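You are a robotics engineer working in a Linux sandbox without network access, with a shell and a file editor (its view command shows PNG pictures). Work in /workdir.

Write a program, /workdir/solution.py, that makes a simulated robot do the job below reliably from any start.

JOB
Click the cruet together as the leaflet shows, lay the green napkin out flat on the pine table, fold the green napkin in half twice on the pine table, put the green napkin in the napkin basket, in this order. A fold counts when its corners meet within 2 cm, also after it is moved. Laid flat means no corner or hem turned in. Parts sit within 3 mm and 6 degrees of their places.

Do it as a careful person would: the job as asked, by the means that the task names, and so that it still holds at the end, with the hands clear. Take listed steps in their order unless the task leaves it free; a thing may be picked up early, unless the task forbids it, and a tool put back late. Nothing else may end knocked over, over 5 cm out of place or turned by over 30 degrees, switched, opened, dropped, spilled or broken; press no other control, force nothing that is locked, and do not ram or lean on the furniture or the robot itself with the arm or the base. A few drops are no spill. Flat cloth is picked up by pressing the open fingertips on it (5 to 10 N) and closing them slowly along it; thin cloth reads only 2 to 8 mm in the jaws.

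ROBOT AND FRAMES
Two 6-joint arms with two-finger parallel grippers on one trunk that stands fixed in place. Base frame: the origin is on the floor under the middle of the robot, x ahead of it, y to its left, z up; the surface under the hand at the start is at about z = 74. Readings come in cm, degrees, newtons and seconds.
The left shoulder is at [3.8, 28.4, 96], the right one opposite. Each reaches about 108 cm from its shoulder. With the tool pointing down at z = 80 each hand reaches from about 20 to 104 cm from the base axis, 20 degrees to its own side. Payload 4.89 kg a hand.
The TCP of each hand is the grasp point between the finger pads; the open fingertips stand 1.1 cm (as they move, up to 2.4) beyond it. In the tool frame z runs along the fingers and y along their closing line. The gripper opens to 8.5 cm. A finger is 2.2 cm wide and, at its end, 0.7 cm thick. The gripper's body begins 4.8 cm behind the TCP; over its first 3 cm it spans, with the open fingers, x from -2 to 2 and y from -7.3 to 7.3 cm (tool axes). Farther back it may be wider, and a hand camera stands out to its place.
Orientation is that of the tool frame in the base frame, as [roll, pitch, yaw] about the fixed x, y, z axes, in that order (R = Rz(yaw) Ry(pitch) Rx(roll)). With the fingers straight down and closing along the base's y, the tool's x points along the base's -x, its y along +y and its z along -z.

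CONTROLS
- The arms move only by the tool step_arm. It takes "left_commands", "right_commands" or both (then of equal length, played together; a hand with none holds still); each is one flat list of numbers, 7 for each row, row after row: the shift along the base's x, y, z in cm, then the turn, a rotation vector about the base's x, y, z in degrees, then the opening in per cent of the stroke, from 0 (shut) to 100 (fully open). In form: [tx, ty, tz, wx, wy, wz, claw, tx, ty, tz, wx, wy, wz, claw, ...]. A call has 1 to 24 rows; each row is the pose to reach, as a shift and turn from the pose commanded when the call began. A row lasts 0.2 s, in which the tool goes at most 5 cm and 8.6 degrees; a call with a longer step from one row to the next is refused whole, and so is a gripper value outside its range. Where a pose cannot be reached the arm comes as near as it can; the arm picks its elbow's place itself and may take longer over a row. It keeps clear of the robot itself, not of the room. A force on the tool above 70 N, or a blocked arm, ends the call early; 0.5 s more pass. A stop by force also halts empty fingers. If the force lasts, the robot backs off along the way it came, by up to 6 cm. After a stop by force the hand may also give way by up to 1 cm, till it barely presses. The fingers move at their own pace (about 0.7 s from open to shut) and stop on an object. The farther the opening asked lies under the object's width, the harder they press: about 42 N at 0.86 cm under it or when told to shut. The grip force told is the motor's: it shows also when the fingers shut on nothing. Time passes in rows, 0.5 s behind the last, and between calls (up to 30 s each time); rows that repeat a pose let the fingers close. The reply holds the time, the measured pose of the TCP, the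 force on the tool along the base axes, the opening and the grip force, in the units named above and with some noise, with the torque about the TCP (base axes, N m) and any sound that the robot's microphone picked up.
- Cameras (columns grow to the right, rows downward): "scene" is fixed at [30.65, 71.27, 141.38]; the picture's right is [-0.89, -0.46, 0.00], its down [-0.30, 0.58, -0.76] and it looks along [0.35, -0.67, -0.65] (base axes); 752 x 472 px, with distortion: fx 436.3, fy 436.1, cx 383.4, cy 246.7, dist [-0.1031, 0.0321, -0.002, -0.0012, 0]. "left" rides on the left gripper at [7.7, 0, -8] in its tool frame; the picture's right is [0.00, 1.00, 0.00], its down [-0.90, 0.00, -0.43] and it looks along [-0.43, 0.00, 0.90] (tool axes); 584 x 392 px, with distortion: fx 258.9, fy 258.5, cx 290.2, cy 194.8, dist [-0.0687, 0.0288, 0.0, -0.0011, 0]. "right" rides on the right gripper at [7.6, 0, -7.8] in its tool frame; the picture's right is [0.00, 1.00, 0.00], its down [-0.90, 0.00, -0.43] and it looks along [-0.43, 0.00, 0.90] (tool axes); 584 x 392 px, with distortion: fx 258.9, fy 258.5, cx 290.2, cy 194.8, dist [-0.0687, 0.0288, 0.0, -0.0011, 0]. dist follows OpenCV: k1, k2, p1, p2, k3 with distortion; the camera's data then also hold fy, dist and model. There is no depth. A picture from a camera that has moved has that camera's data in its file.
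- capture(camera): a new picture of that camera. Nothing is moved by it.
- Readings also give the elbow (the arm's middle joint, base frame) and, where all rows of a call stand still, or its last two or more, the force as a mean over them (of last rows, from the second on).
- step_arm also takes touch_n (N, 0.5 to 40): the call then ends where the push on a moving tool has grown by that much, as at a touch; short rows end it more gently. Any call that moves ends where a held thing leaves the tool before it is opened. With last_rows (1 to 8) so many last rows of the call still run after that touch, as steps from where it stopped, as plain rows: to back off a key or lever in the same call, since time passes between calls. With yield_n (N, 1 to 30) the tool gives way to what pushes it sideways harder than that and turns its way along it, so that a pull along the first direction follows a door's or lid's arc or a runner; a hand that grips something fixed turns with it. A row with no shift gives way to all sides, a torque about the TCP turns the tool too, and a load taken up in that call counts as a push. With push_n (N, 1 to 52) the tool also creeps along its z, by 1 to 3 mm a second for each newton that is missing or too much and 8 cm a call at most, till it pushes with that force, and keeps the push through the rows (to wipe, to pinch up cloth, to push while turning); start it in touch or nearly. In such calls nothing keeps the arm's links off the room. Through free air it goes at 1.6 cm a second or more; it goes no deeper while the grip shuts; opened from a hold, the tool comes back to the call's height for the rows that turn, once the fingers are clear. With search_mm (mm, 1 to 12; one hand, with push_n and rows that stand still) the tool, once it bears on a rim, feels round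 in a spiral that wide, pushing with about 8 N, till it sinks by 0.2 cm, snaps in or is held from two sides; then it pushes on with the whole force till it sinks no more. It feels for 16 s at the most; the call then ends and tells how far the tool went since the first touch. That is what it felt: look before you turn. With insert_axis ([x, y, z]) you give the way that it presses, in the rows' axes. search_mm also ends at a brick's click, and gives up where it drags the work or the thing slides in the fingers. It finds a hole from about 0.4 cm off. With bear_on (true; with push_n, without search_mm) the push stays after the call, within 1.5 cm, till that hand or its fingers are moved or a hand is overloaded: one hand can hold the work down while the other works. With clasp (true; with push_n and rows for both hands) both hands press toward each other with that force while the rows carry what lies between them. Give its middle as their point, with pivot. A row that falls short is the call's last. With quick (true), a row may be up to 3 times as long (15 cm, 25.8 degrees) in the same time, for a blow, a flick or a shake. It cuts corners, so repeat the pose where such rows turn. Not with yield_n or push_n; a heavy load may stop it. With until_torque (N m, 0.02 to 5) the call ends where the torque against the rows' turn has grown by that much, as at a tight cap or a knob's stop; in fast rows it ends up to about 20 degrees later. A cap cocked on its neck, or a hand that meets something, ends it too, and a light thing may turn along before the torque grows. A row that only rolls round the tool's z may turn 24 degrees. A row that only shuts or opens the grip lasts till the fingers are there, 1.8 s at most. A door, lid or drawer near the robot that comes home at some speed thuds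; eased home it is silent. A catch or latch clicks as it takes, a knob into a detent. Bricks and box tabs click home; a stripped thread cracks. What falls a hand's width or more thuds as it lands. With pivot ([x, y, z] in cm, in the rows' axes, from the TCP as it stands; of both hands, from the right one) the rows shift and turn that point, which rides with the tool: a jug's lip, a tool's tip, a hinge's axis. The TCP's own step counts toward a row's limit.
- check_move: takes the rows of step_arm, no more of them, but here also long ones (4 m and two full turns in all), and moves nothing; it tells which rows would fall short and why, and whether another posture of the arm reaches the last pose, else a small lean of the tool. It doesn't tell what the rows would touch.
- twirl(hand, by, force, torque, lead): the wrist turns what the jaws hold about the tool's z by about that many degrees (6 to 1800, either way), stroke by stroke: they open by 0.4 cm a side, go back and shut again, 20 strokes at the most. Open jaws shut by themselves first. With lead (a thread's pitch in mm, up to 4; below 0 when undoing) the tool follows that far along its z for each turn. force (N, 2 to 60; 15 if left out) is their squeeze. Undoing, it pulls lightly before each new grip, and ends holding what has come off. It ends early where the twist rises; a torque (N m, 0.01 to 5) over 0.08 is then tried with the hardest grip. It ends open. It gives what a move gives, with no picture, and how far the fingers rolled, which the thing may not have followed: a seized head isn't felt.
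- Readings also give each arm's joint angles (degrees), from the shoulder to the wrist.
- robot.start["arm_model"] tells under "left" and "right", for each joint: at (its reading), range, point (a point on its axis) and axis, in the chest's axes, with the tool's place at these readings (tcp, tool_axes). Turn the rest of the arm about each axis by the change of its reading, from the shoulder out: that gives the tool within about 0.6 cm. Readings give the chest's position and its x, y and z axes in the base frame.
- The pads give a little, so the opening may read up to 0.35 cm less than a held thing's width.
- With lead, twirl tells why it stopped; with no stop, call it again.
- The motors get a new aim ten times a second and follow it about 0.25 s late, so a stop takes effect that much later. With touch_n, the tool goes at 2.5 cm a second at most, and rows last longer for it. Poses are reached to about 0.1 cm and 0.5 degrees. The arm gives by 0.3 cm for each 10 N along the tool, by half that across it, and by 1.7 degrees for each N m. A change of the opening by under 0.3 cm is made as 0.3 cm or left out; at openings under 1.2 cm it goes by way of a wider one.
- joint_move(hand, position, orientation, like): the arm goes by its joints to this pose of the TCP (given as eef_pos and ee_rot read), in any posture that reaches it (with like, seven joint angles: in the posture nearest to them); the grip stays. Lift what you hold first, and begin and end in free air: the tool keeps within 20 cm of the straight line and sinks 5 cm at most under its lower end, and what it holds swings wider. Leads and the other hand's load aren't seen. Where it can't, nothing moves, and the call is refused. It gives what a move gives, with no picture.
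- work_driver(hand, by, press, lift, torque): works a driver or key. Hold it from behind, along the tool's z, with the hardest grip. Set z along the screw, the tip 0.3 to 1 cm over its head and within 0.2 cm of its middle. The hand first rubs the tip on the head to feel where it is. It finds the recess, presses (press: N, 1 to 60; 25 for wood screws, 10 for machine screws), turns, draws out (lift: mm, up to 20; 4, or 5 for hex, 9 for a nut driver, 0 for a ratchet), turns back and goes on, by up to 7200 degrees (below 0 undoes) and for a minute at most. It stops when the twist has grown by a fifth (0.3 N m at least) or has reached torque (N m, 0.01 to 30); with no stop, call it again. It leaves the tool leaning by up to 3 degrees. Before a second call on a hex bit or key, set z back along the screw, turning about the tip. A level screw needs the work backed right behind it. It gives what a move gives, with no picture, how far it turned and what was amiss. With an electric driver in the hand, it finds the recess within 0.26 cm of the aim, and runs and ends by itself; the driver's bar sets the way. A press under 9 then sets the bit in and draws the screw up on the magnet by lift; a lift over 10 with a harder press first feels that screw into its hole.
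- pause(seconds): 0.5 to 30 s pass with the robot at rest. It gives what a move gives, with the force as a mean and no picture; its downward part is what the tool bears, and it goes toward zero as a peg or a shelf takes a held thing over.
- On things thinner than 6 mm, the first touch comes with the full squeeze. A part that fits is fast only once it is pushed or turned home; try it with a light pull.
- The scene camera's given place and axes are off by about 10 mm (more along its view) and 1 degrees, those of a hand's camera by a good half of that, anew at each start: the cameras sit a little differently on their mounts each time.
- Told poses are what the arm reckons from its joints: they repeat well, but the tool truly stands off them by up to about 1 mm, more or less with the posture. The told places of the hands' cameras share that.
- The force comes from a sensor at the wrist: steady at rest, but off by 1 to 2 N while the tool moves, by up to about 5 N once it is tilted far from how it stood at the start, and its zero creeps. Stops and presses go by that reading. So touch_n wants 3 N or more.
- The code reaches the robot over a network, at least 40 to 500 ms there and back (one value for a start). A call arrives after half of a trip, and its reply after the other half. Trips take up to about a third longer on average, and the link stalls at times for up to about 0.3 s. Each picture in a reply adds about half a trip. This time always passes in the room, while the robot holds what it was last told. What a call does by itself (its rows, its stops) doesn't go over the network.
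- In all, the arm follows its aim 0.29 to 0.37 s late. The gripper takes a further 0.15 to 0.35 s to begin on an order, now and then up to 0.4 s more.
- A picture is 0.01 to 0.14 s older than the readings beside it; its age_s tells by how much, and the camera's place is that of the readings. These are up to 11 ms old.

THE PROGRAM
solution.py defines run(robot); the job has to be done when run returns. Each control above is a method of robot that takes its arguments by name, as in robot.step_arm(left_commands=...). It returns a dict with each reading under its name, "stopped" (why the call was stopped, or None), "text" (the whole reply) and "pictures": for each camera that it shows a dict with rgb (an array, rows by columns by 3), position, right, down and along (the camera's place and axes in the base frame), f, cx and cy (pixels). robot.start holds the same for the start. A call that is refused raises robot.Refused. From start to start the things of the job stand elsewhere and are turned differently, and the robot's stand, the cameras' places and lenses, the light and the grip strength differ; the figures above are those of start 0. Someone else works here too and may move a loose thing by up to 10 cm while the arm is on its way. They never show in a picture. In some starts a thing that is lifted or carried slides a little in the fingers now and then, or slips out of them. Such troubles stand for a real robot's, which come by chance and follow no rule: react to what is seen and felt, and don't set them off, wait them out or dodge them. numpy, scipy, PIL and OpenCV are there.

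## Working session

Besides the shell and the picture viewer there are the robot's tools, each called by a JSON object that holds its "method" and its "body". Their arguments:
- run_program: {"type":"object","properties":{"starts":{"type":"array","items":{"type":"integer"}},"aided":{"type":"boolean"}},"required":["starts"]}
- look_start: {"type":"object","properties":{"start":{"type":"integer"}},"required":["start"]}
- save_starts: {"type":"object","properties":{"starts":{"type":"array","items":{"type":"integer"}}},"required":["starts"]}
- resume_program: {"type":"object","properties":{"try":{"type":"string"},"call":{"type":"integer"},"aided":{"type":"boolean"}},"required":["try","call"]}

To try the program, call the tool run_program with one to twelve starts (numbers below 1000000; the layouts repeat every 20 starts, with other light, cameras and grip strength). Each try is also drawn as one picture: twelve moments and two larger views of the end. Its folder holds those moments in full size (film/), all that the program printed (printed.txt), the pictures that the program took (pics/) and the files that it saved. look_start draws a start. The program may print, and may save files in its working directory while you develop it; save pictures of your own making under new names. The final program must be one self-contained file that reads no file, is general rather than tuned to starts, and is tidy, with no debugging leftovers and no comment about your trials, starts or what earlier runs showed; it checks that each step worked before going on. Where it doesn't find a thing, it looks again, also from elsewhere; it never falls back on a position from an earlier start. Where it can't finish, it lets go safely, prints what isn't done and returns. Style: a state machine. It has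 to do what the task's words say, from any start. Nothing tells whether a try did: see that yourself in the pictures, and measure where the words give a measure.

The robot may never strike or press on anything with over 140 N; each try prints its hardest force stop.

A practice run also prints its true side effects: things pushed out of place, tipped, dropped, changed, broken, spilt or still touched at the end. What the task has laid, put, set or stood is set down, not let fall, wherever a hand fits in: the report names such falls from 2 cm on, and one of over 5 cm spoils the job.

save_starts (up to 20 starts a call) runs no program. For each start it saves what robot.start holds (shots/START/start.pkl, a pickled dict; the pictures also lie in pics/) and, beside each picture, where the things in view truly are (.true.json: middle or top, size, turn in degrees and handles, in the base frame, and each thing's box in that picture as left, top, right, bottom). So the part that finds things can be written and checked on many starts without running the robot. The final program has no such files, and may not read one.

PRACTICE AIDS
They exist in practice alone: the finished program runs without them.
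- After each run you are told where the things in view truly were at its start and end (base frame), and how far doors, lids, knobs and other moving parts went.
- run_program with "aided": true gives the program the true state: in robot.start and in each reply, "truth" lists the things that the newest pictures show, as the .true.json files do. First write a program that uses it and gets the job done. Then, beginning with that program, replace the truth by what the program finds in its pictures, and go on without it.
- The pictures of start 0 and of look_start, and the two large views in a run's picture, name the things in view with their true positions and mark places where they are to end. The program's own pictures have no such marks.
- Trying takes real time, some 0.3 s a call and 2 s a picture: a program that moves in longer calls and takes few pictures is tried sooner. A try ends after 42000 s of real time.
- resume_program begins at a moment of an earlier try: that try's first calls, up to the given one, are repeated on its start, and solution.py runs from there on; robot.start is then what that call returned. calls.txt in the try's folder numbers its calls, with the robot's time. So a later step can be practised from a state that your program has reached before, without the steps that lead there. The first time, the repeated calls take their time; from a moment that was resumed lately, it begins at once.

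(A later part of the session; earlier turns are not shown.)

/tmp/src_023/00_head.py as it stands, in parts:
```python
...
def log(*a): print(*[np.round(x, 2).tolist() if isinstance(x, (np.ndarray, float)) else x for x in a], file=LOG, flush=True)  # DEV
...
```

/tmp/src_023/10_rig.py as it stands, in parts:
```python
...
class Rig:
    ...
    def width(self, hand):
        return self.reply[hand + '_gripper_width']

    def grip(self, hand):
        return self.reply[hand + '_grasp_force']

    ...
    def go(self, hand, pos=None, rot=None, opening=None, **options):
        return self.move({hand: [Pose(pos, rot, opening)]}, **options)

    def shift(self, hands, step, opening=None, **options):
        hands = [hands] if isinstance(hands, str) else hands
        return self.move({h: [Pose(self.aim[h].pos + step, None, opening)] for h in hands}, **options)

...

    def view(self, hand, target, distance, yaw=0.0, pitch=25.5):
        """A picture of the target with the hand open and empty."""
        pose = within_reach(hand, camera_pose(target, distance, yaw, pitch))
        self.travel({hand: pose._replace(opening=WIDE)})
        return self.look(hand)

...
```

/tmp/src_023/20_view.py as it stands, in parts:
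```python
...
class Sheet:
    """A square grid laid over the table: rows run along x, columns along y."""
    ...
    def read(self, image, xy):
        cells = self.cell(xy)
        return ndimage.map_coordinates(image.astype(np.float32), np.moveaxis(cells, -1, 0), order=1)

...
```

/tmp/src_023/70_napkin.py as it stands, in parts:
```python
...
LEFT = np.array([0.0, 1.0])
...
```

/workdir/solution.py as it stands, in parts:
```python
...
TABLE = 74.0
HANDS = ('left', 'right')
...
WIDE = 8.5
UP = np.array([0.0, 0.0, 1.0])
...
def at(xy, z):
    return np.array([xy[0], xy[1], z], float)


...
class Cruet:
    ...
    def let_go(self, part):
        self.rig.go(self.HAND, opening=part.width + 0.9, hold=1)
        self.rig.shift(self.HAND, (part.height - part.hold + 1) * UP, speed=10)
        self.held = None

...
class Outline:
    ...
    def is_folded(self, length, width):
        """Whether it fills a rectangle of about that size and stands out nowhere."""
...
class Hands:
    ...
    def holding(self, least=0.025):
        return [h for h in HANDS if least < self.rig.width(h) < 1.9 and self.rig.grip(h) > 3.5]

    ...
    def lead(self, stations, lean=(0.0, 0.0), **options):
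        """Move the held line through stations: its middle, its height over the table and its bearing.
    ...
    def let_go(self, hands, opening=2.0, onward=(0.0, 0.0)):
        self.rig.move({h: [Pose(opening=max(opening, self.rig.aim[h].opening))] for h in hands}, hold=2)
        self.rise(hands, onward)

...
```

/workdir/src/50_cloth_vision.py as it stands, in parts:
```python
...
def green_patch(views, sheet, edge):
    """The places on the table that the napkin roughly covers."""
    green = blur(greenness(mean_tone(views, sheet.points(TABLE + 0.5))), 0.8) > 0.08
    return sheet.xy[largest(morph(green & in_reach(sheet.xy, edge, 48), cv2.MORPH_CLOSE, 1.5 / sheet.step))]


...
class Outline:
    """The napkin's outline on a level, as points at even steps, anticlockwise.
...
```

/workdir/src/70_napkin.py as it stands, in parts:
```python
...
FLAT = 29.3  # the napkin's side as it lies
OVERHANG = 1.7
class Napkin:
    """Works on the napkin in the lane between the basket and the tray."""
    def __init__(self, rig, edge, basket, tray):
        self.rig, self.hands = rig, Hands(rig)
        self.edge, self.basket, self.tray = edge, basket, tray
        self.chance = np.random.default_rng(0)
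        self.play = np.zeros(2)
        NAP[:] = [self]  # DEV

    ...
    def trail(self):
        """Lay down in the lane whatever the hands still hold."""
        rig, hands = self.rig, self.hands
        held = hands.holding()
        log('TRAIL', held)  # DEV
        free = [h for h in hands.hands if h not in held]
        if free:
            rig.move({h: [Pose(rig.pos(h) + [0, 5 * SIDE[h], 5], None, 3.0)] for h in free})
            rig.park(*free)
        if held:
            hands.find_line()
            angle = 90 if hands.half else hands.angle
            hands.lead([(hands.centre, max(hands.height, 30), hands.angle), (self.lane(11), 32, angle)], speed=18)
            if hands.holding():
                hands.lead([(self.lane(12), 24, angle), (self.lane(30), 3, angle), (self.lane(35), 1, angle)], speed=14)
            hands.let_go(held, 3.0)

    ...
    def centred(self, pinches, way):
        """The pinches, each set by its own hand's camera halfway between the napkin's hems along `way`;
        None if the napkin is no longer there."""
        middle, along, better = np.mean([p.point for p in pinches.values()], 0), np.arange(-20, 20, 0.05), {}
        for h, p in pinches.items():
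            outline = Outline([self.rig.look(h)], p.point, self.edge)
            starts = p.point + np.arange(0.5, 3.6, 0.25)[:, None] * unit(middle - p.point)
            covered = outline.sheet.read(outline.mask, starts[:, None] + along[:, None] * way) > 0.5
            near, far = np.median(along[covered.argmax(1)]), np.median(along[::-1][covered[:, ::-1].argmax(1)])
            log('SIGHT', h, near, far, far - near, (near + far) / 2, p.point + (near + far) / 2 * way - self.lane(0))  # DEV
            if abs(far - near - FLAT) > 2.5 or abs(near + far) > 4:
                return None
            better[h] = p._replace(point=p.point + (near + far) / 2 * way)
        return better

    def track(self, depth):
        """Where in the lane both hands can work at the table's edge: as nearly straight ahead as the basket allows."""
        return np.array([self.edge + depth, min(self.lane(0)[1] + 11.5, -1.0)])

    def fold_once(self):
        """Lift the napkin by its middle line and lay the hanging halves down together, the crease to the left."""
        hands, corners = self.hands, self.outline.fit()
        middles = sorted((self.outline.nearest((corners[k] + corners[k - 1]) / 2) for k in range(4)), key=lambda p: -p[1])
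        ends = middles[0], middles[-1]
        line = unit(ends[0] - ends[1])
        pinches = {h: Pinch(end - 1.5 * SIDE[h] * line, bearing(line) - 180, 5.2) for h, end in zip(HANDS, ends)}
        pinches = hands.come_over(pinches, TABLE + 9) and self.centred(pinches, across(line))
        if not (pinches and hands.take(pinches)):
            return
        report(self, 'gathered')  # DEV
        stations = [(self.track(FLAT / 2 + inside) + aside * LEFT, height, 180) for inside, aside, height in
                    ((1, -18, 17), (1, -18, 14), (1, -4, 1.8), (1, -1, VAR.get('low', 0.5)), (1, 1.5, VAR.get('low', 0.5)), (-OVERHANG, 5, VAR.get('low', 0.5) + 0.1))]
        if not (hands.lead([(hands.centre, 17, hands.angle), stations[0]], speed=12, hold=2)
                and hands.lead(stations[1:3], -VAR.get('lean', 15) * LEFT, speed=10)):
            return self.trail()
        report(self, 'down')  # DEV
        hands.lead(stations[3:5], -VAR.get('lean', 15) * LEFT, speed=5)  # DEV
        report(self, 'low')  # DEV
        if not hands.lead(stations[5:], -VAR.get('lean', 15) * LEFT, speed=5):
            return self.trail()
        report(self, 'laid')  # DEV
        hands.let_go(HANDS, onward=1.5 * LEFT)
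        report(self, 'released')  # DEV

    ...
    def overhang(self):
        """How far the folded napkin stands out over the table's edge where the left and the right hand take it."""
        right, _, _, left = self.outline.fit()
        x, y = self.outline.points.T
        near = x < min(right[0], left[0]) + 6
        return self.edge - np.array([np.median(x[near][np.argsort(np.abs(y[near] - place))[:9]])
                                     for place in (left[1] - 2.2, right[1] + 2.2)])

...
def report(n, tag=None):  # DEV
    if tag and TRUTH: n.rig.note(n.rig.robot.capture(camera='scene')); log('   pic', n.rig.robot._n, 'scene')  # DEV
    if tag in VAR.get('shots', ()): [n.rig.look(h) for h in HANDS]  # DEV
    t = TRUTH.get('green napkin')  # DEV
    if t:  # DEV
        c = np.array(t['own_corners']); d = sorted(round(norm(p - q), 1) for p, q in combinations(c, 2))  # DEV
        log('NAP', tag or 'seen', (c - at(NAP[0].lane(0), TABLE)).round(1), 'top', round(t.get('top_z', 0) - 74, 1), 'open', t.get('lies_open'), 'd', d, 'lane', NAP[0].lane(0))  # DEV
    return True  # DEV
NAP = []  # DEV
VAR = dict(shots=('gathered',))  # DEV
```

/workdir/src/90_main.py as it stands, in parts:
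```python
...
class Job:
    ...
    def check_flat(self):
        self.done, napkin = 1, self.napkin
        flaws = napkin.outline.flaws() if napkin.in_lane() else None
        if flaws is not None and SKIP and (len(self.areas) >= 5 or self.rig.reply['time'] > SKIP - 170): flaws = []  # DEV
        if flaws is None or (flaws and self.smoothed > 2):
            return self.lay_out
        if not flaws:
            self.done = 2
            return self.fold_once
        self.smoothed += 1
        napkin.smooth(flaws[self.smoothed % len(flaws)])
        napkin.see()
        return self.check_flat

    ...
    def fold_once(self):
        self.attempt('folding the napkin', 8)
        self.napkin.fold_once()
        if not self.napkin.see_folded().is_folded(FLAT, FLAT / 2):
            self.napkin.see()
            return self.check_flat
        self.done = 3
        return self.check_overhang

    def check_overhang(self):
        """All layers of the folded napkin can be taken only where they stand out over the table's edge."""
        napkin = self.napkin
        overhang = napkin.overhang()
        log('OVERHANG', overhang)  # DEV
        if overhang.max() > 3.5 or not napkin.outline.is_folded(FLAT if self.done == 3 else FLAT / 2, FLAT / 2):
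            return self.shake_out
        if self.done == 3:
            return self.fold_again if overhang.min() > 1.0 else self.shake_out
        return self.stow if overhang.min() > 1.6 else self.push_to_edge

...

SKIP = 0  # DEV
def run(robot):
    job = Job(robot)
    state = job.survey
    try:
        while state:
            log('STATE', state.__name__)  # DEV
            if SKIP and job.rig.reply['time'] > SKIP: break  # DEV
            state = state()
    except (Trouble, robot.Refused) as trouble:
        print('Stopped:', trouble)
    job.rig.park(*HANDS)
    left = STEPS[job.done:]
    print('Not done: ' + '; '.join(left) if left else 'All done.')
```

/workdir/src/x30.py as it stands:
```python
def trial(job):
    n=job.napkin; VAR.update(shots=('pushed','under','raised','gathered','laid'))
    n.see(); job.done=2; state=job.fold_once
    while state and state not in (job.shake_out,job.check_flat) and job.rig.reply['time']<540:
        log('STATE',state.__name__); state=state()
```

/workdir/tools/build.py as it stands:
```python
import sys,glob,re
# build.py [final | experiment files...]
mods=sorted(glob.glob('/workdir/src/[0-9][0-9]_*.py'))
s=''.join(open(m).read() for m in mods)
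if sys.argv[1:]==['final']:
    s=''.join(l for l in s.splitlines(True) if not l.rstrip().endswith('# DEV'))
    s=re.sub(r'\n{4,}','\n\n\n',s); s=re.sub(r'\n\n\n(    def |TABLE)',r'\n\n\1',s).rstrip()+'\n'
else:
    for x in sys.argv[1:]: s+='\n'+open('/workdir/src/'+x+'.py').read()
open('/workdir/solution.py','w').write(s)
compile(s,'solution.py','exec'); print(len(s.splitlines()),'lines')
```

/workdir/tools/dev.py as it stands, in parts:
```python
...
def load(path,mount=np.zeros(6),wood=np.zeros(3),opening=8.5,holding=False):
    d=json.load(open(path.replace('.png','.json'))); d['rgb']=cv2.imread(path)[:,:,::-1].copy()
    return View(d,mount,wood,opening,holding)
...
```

```bash
cd /workdir && ls runs/040_start3/pics | grep png | head -12; grep '^   pic' runs/040_start3/log.txt | head -12
```

```text
197_left.png
198_right.png
201_left.png
202_right.png
209_scene.png
210_left.png
211_right.png
215_scene.png
216_left.png
217_right.png
220_scene.png
222_left.png
   pic 3 left
   pic 4 right
   pic 7 left
   pic 8 right
   pic 14 scene
   pic 15 left
   pic 16 right
   pic 20 scene
   pic 21 left
   pic 22 right
   pic 25 scene
   pic 27 left
```

```bash
cd /workdir && python3 - <<'EOF'
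exec(open('/workdir/tools/dev.py').read())
run='runs/040_start3'; m,w=pickle.load(open(f'{run}/cal.pkl','rb'))
L=open(run+'/log.txt').read().split('\n')
for i,l in enumerate(L):
    if l.startswith('OVERHANG'):
        pics=[x.split() for x in L[:i] if x.startswith('   pic') and 'scene' not in x][-2:]
        vs=[load(glob.glob(f'{run}/pics/{194+int(p[1])}_{p[2]}.png')[0],m[p[2]],w[p[2]]) for p in pics]
        c=green_patch(vs,Sheet((56,-5),50,.4),36.5).mean(0); N=Napkin.__new__(Napkin); N.edge=36.5; N.outline=Outline(vs,c,36.5,74.4,5.0); print(l,N.overhang())
EOF
sed -i "s/VAR.update(shots=.*/VAR.update(shots=('down','low','under','gathered','laid','top'))/" src/x30.py && sed -i 's/<540/<560/' src/x30.py && python3 tools/build.py xs x30
```

```text
1848 lines
Traceback (most recent call last):
  File "<stdin>", line 7, in <module>
IndexError: list index out of range
```

{"method": "resume_program", "body": {"try": "015_start3", "call": 160, "aided": true}}

```text
start 3: the program ran to its end; ended at 468 s after 114 calls; force stops 0; side effects: none; picture: runs/041_start3/film.png
truly, at the start (base frame, cm): cruet stand middle [53.6, -14.8, 75.5], turned 118.0 degrees; cruet salt pot middle [53.5, -38.4, 76.9], turned -83.0 degrees; cruet pepper pot middle [52.7, -31.6, 76.9], turned -83.0 degrees; pick holder middle [60.9, -37.4, 77.1], turned -83.0 degrees; cruet handle middle [60.1, -30.7, 80.4], turned -83.0 degrees; white cruet top middle [45.2, -32.5, 75.1], turned -83.0 degrees; black cruet top middle [46.0, -39.3, 75.1], turned -83.0 degrees; green napkin middle [52.0, 8.2, 75.6], its own corners [[62.2, 11.2, 75.0], [58.3, 0.2, 74.1], [56.8, 0.4, 77.2], [37.0, 13.9, 74.1]], 38% lying open; pine table top [77.5, -20.5, 74.0], turned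 -90.0 degrees; linen basket top [51.7, 32.5, 74.5], turned -90.0 degrees; cruet tray middle [53.1, -35.0, 75.7], turned -83.0 degrees; napkin basket middle [51.7, 32.5, 76.0], turned -90.0 degrees
truly, at the end (base frame, cm): cruet stand middle [55.1, -53.6, 75.5], turned 114.0 degrees; cruet pepper pot middle [52.7, -31.6, 76.9], turned -83.0 degrees; pick holder middle [60.9, -37.4, 77.1], turned -83.0 degrees; cruet handle middle [60.1, -30.7, 80.4], turned -83.0 degrees; white cruet top middle [45.2, -32.5, 75.1], turned -83.0 degrees; green napkin middle [51.6, 32.6, 74.8], its own corners [[58.1, 25.2, 75.0], [58.9, 26.1, 74.6], [58.5, 26.4, 74.7], [58.6, 25.6, 74.9]], 28% lying open; pine table top [77.5, -20.5, 74.0], turned -90.0 degrees; linen basket top [51.7, 32.5, 74.5], turned -90.0 degrees; napkin basket middle [51.7, 32.5, 76.0], turned -90.0 degrees
```

```bash
cd /workdir; grep -v '^box' runs/041*/log.txt | grep -v '^   pic' | grep -v '^#' | cut -c1-220
```

```text
NAP seen [[3.1, -11.0, 0.1], [6.7, 18.3, 0.1], [35.7, 14.2, 0.3], [32.4, -14.3, 0.1]] top 1.0 open 1.0 d [28.7, 29.3, 29.5, 29.5, 41.2, 41.5] lane [36.5, -0.6]
STATE fold_once
SIGHT left -14.65 14.55 29.2 -0.05 [20.82, 15.0]
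SIGHT right -14.95 14.35 29.3 -0.3 [17.89, -10.96]
STAGE1 {'left': (0.52, 1.8), 'right': (0.49, 0.0)}
PINCH {'left': 0.2, 'right': 0.2} [29.7, 29.5] 
NAP gathered [[5.0, -11.2, 0.1], [8.4, 18.0, 0.1], [33.6, 14.8, 0.1], [30.4, -14.1, 0.1]] top 2.6 open 0.88 d [25.4, 25.6, 29.1, 29.4, 38.7, 38.9] lane [36.5, -0.6]
NAP down [[30.5, -17.2, 0.2], [1.1, -17.1, 0.1], [1.0, -16.3, 0.3], [29.9, -17.0, 0.1]] top 3.4 open 0.47 d [0.6, 0.8, 28.8, 28.9, 29.4, 29.5] lane [36.5, -0.6]
NAP low [[30.5, -12.0, 0.2], [1.2, -11.9, 0.3], [1.1, -11.6, 0.3], [30.1, -11.9, 0.1]] top 2.1 open 0.48 d [0.3, 0.4, 28.9, 29.0, 29.3, 29.4] lane [36.5, -0.6]
NAP laid [[27.9, -8.4, 0.2], [-1.5, -8.3, -0.3], [-1.7, -7.9, -0.3], [27.5, -8.3, 0.1]] top 2.2 open 0.5 d [0.4, 0.4, 29.0, 29.2, 29.4, 29.6] lane [36.5, -0.6]
NAP released [[27.9, -8.4, 0.2], [-1.5, -8.3, -0.2], [-1.6, -7.9, -0.4], [27.5, -8.3, 0.1]] top 1.2 open 0.51 d [0.4, 0.5, 29.0, 29.1, 29.4, 29.5] lane [36.5, -0.6]
NAP seen [[27.9, -8.3, 0.2], [-1.5, -8.2, -0.2], [-1.6, -7.8, -0.4], [27.5, -8.2, 0.1]] top 1.2 open 0.51 d [0.4, 0.5, 29.0, 29.1, 29.4, 29.5] lane [36.5, -0.7]
FOLDED? [29.23, 14.54] [29.47, 15.1] 0.97
STATE check_overhang
OVERHANG [1.68, 1.52]
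FOLDED? [29.23, 14.54] [29.47, 15.1] 0.97
STATE fold_again
NAP under [[27.9, -8.3, 0.2], [-1.5, -8.1, -0.2], [-1.6, -7.8, -0.3], [27.5, -8.2, 0.1]] top 1.2 open 0.51 d [0.3, 0.4, 29.0, 29.1, 29.4, 29.5] lane [36.5, -0.7]
NAP raised [[27.9, -8.3, 0.2], [-1.3, -7.9, 1.8], [-1.2, -7.7, 1.7], [27.5, -8.2, 0.1]] top 2.1 open 0.51 d [0.2, 0.4, 28.7, 28.9, 29.1, 29.2] lane [36.5, -0.7]
PINCH {'left': 0.2, 'right': 0.2} [29.8, 29.8] 
NAP gathered [[27.5, -8.1, 0.2], [-1.1, -7.8, 2.6], [-0.9, -7.7, 2.2], [27.2, -8.1, 0.1]] top 2.6 open 0.51 d [0.3, 0.5, 28.2, 28.4, 28.5, 28.7] lane [36.5, -0.7]
NAP top [[0.7, -10.2, 0.1], [14.3, -7.0, 14.3], [14.2, -6.9, 14.0], [0.6, -9.8, 0.1]] top 14.3 open 0.3 d [0.3, 0.4, 19.7, 19.7, 19.9, 19.9] lane [36.5, -0.7]
END [-0.43, -2.13] 2.71 4.03
NAP laid [[0.8, -10.2, 0.1], [2.2, -8.8, 3.2], [2.4, -8.6, 2.7], [0.7, -9.8, 0.1]] top 3.5 open 0.27 d [0.4, 0.6, 3.3, 3.4, 3.6, 3.7] lane [36.5, -0.7]
NAP released [[0.8, -10.2, 0.1], [0.8, -9.3, 0.4], [1.0, -9.0, 0.3], [0.7, -9.8, 0.2]] top 1.3 open 0.27 d [0.4, 0.4, 0.5, 0.9, 0.9, 1.2] lane [36.5, -0.7]
NAP seen [[0.8, -10.1, 0.1], [0.8, -9.2, 0.4], [1.0, -8.9, 0.3], [0.7, -9.7, 0.2]] top 1.3 open 0.27 d [0.4, 0.4, 0.5, 0.9, 0.9, 1.2] lane [36.5, -0.8]
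FOLDED? [14.53, 14.81] [14.89, 15.4] 0.96
STATE check_overhang
OVERHANG [1.42, -0.43]
FOLDED? [14.53, 14.81] [14.89, 15.4] 0.96
STATE push_to_edge
NAP pushed [[-1.5, -9.0, -0.6], [-1.6, -8.1, 0.1], [-1.4, -7.8, 0.0], [-1.6, -8.5, -0.6]] top 2.1 open 0.26 d [0.4, 0.5, 0.8, 0.9, 1.1, 1.3] lane [36.5, -0.8]
NAP seen [[-1.5, -9.1, -0.8], [-1.7, -8.2, 0.0], [-1.4, -7.9, 0.0], [-1.6, -8.6, -0.7]] top 1.8 open 0.26 d [0.4, 0.5, 0.8, 1.0, 1.2, 1.4] lane [36.5, -0.7]
STATE check_overhang
OVERHANG [2.11, 1.6]
FOLDED? [14.03, 14.85] [14.33, 15.44] 0.96
STATE stow
NAP under [[-1.4, -9.1, -1.0], [-1.7, -8.1, 0.1], [-1.4, -7.9, 0.0], [-1.7, -8.6, -0.7]] top 1.8 open 0.26 d [0.4, 0.7, 0.9, 1.0, 1.5, 1.6] lane [36.5, -0.7]
NAP raised [[-1.1, -8.8, 2.2], [-1.0, -7.8, 2.6], [-0.8, -7.6, 2.2], [-1.0, -8.3, 2.6]] top 3.0 open 0.25 d [0.5, 0.5, 0.6, 0.8, 1.1, 1.2] lane [36.5, -0.7]
PINCH {'left': 0.32, 'right': 0.29} [30.2, 30.1] 
NAP gathered [[-1.0, -8.9, 2.2], [-1.2, -7.9, 2.7], [-0.9, -7.7, 2.4], [-1.1, -8.4, 2.5]] top 3.1 open 0.25 d [0.5, 0.5, 0.6, 0.7, 1.1, 1.2] lane [36.5, -0.7]
NAP top [[12.4, -7.8, 14.3], [12.6, -6.8, 14.7], [12.5, -6.6, 14.2], [12.5, -7.3, 14.4]] top 15.0 open 0.06 d [0.5, 0.5, 0.6, 0.7, 1.1, 1.2] lane [36.5, -0.7]
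LEFT BEHIND 0.0
NAP over [[7.8, 25.3, 23.3], [7.9, 26.3, 23.7], [7.9, 26.5, 23.3], [7.8, 25.8, 23.5]] top 24.1 open 0.05 d [0.4, 0.5, 0.5, 0.7, 1.1, 1.2] lane [36.5, -0.7]
NAP laid [[19.2, 25.4, 3.6], [19.5, 26.3, 3.9], [19.3, 26.6, 3.5], [19.3, 25.8, 3.6]] top 4.2 open 0.24 d [0.4, 0.5, 0.6, 0.8, 1.0, 1.2] lane [36.5, -0.05]
NAP released [[21.6, 25.3, 1.0], [22.4, 26.2, 0.6], [22.0, 26.4, 0.7], [22.1, 25.7, 0.9]] top 2.2 open 0.28 d [0.5, 0.6, 0.7, 0.8, 1.3, 1.3] lane [36.5, -0.05]
NAP seen [[21.6, 25.3, 1.0], [22.4, 26.2, 0.6], [22.0, 26.4, 0.7], [22.1, 25.7, 0.9]] top 2.2 open 0.28 d [0.5, 0.6, 0.7, 0.8, 1.3, 1.3] lane [36.5, -0.05]
FOLDED? [14.29, 14.93] [14.51, 15.26] 0.98
```

```bash
cd /workdir && cp -r src /tmp/src_041 && ls runs/041_start3 && cat runs/041_start3/printed.txt | head
```

```text
cal.pkl
calls.txt
film
film.png
log.txt
pics
printed.txt
solution.py
```

View /workdir/runs/041_start3/film.png

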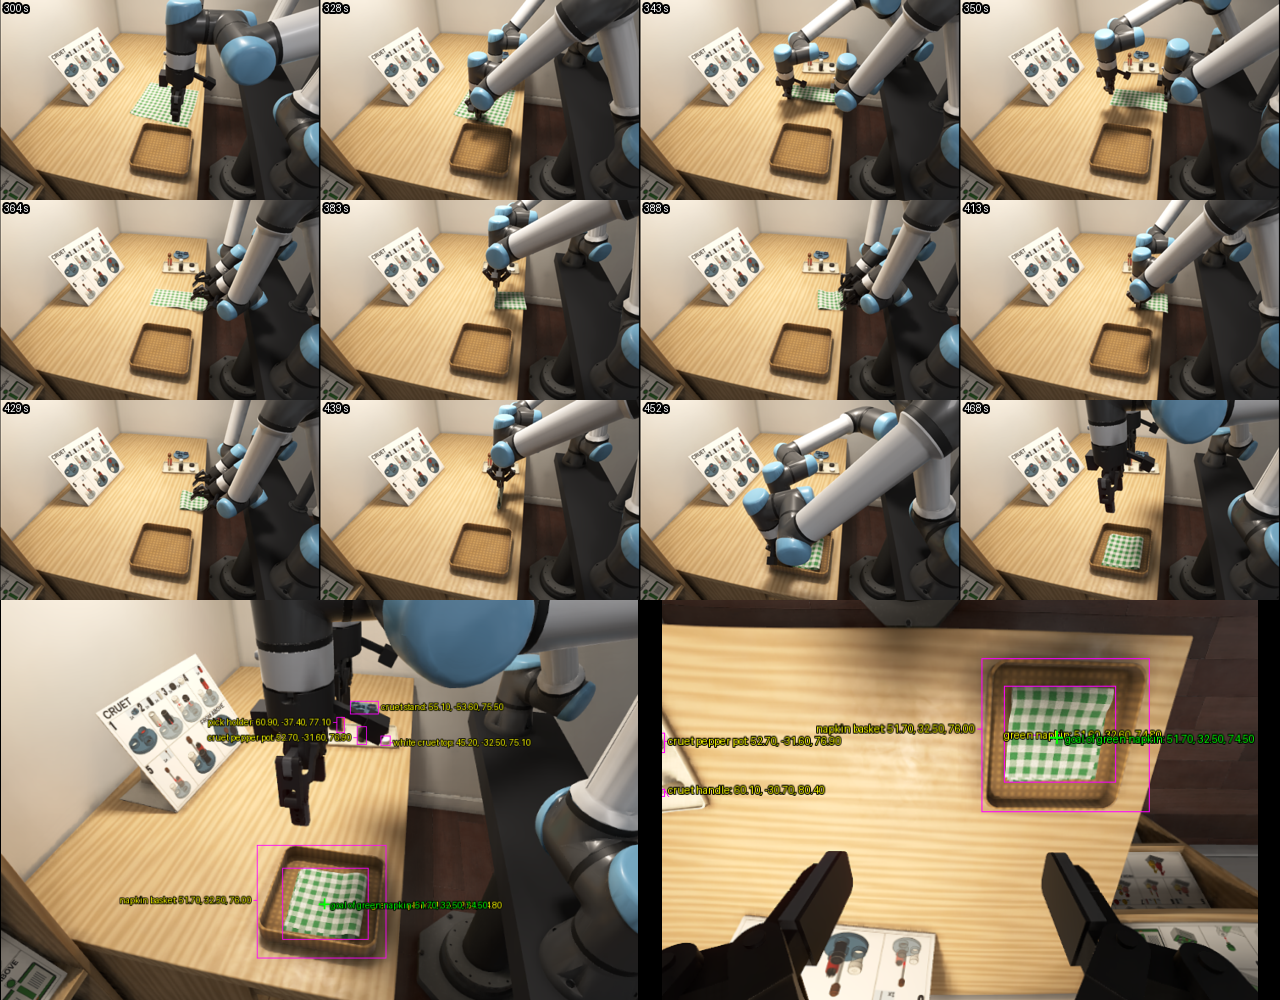

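```bash
cd /workdir && python3 - <<'EOF'
p='src/70_napkin.py'; s=open(p).read()
a=s.index("        stations = [(self.track(FLAT / 2 + inside)"); b=s.index("        report(self, 'laid')  # DEV\n        hands.let_go(HANDS, onward=1.5")
s=s[:a]+'''
        # Drawing the crease low over the table evens out the two layers; then one end goes out over the edge.
        stations = [(self.track(FLAT / 2 + inside) + aside * LEFT, height, 180) for inside, aside, height in
                    ((1, -18, 17), (1, -18, 14), (1, -4, 1.8), (1, -1, 0.5), (1, 1.5, 0.5), (-OVERHANG, 5, 0.6))]
        if not (hands.lead([(hands.centre, 17, hands.angle), stations[0]], speed=12, hold=2)
                and hands.lead(stations[1:3], -15 * LEFT, speed=10) and hands.lead(stations[3:], -15 * LEFT, speed=5)):
            return self.trail()
        self.slipped = False
'''+s[b:]
s=s.replace("        self.play = np.zeros(2)\n","        self.play, self.slipped = np.zeros(2), False\n")
s=s.replace("""        held = hands.holding()
        log('TRAIL', held)  # DEV
""","""        held, self.slipped = hands.holding(), True
        log('TRAIL', held)  # DEV
""")
s=s.replace("VAR = dict(shots=('gathered',))  # DEV","VAR = dict(shots=())  # DEV")
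open(p,'w').write(s)

p='src/10_rig.py'; s=open(p).read()
s=s.replace('''    def view(self, hand, target''','''    def set_down(self):
        """Lower whatever a hand still holds until it rests on something, and let go of it."""
        for hand in HANDS:
            if self.grip(hand) > 3.5 and self.width(hand) > 0.05:
                self.go(hand, at(self.aim[hand].pos, TABLE + 3), touch_n=5)
                self.go(hand, opening=min(self.width(hand) + 1.5, WIDE), hold=2)
                self.shift(hand, 12 * UP, speed=10)

    def view(self, hand, target''')
open(p,'w').write(s)

p='src/20_view.py'; s=open(p).read()
s=s.replace("[:, None]\n\n\n\n    def _past_fingers","[:, None]\n\n    def _past_fingers")
open(p,'w').write(s)

p='src/90_main.py'; s=open(p).read()
s=s.replace("""        if flaws is not None and SKIP and (len(self.areas) >= 5 or self.rig.reply['time'] > SKIP - 170): flaws = []  # DEV
""","")
s=s.replace("""        self.done = 3
        return self.check_overhang
""","""        self.done, self.handlings = 3, 0
        return self.check_overhang
""")
s=s.replace("""        if overhang.max() > 3.5 or not napkin.outline.is_folded(FLAT if self.done == 3 else FLAT / 2, FLAT / 2):
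            return self.shake_out
""","""        self.handlings += 1
        folded = napkin.outline.is_folded(FLAT if self.done == 3 else FLAT / 2, FLAT / 2)
        if napkin.slipped or not folded or overhang.max() > 3.5 or self.handlings > 8:
            return self.shake_out
""")
s=s.replace("""SKIP = 0  # DEV
""","""SKIP, CAP = 0, 1000  # DEV
""")
s=s.replace("""            log('STATE', state.__name__)  # DEV
            if SKIP and job.rig.reply['time'] > SKIP: break  # DEV
""","""            log('STATE', state.__name__, job.rig.reply['time'], robot._n)  # DEV
            if job.rig.reply['time'] > CAP and job.done < 2: break  # DEV
""")
s=s.replace("""    except (Trouble, robot.Refused) as trouble:
        print('Stopped:', trouble)
""","""    except Exception as trouble:
        log(__import__('traceback').format_exc())  # DEV
        print('Stopped:', trouble)
        job.rig.set_down()
""")
open(p,'w').write(s)
EOF
grep -n "on_plane" src/[0-9]*.py; python3 tools/build.py final; grep -n "report\|VAR\|SKIP\|TRUTH\|log(" solution.py; python3 -m pyflakes solution.py 2>&1 | head; python3 tools/mock3.py 2>&1 | tail -4; python3 tools/build.py
```

```text
src/20_view.py:47:    def on_plane(self, pixels, z):
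1727 lines
294:        self.tone = np.log(self.rgb + np.float32(6)) - np.float32(wood)
python3.13: No module named pyflakes
36.5 32.5 98 True [1.63 1.5 ] [-0.63  0.05] rest 155 {}
1
46.5 37.5 98 True [1.63 1.5 ] [-0.63  0.05] rest 155 {}
1
1797 lines
```

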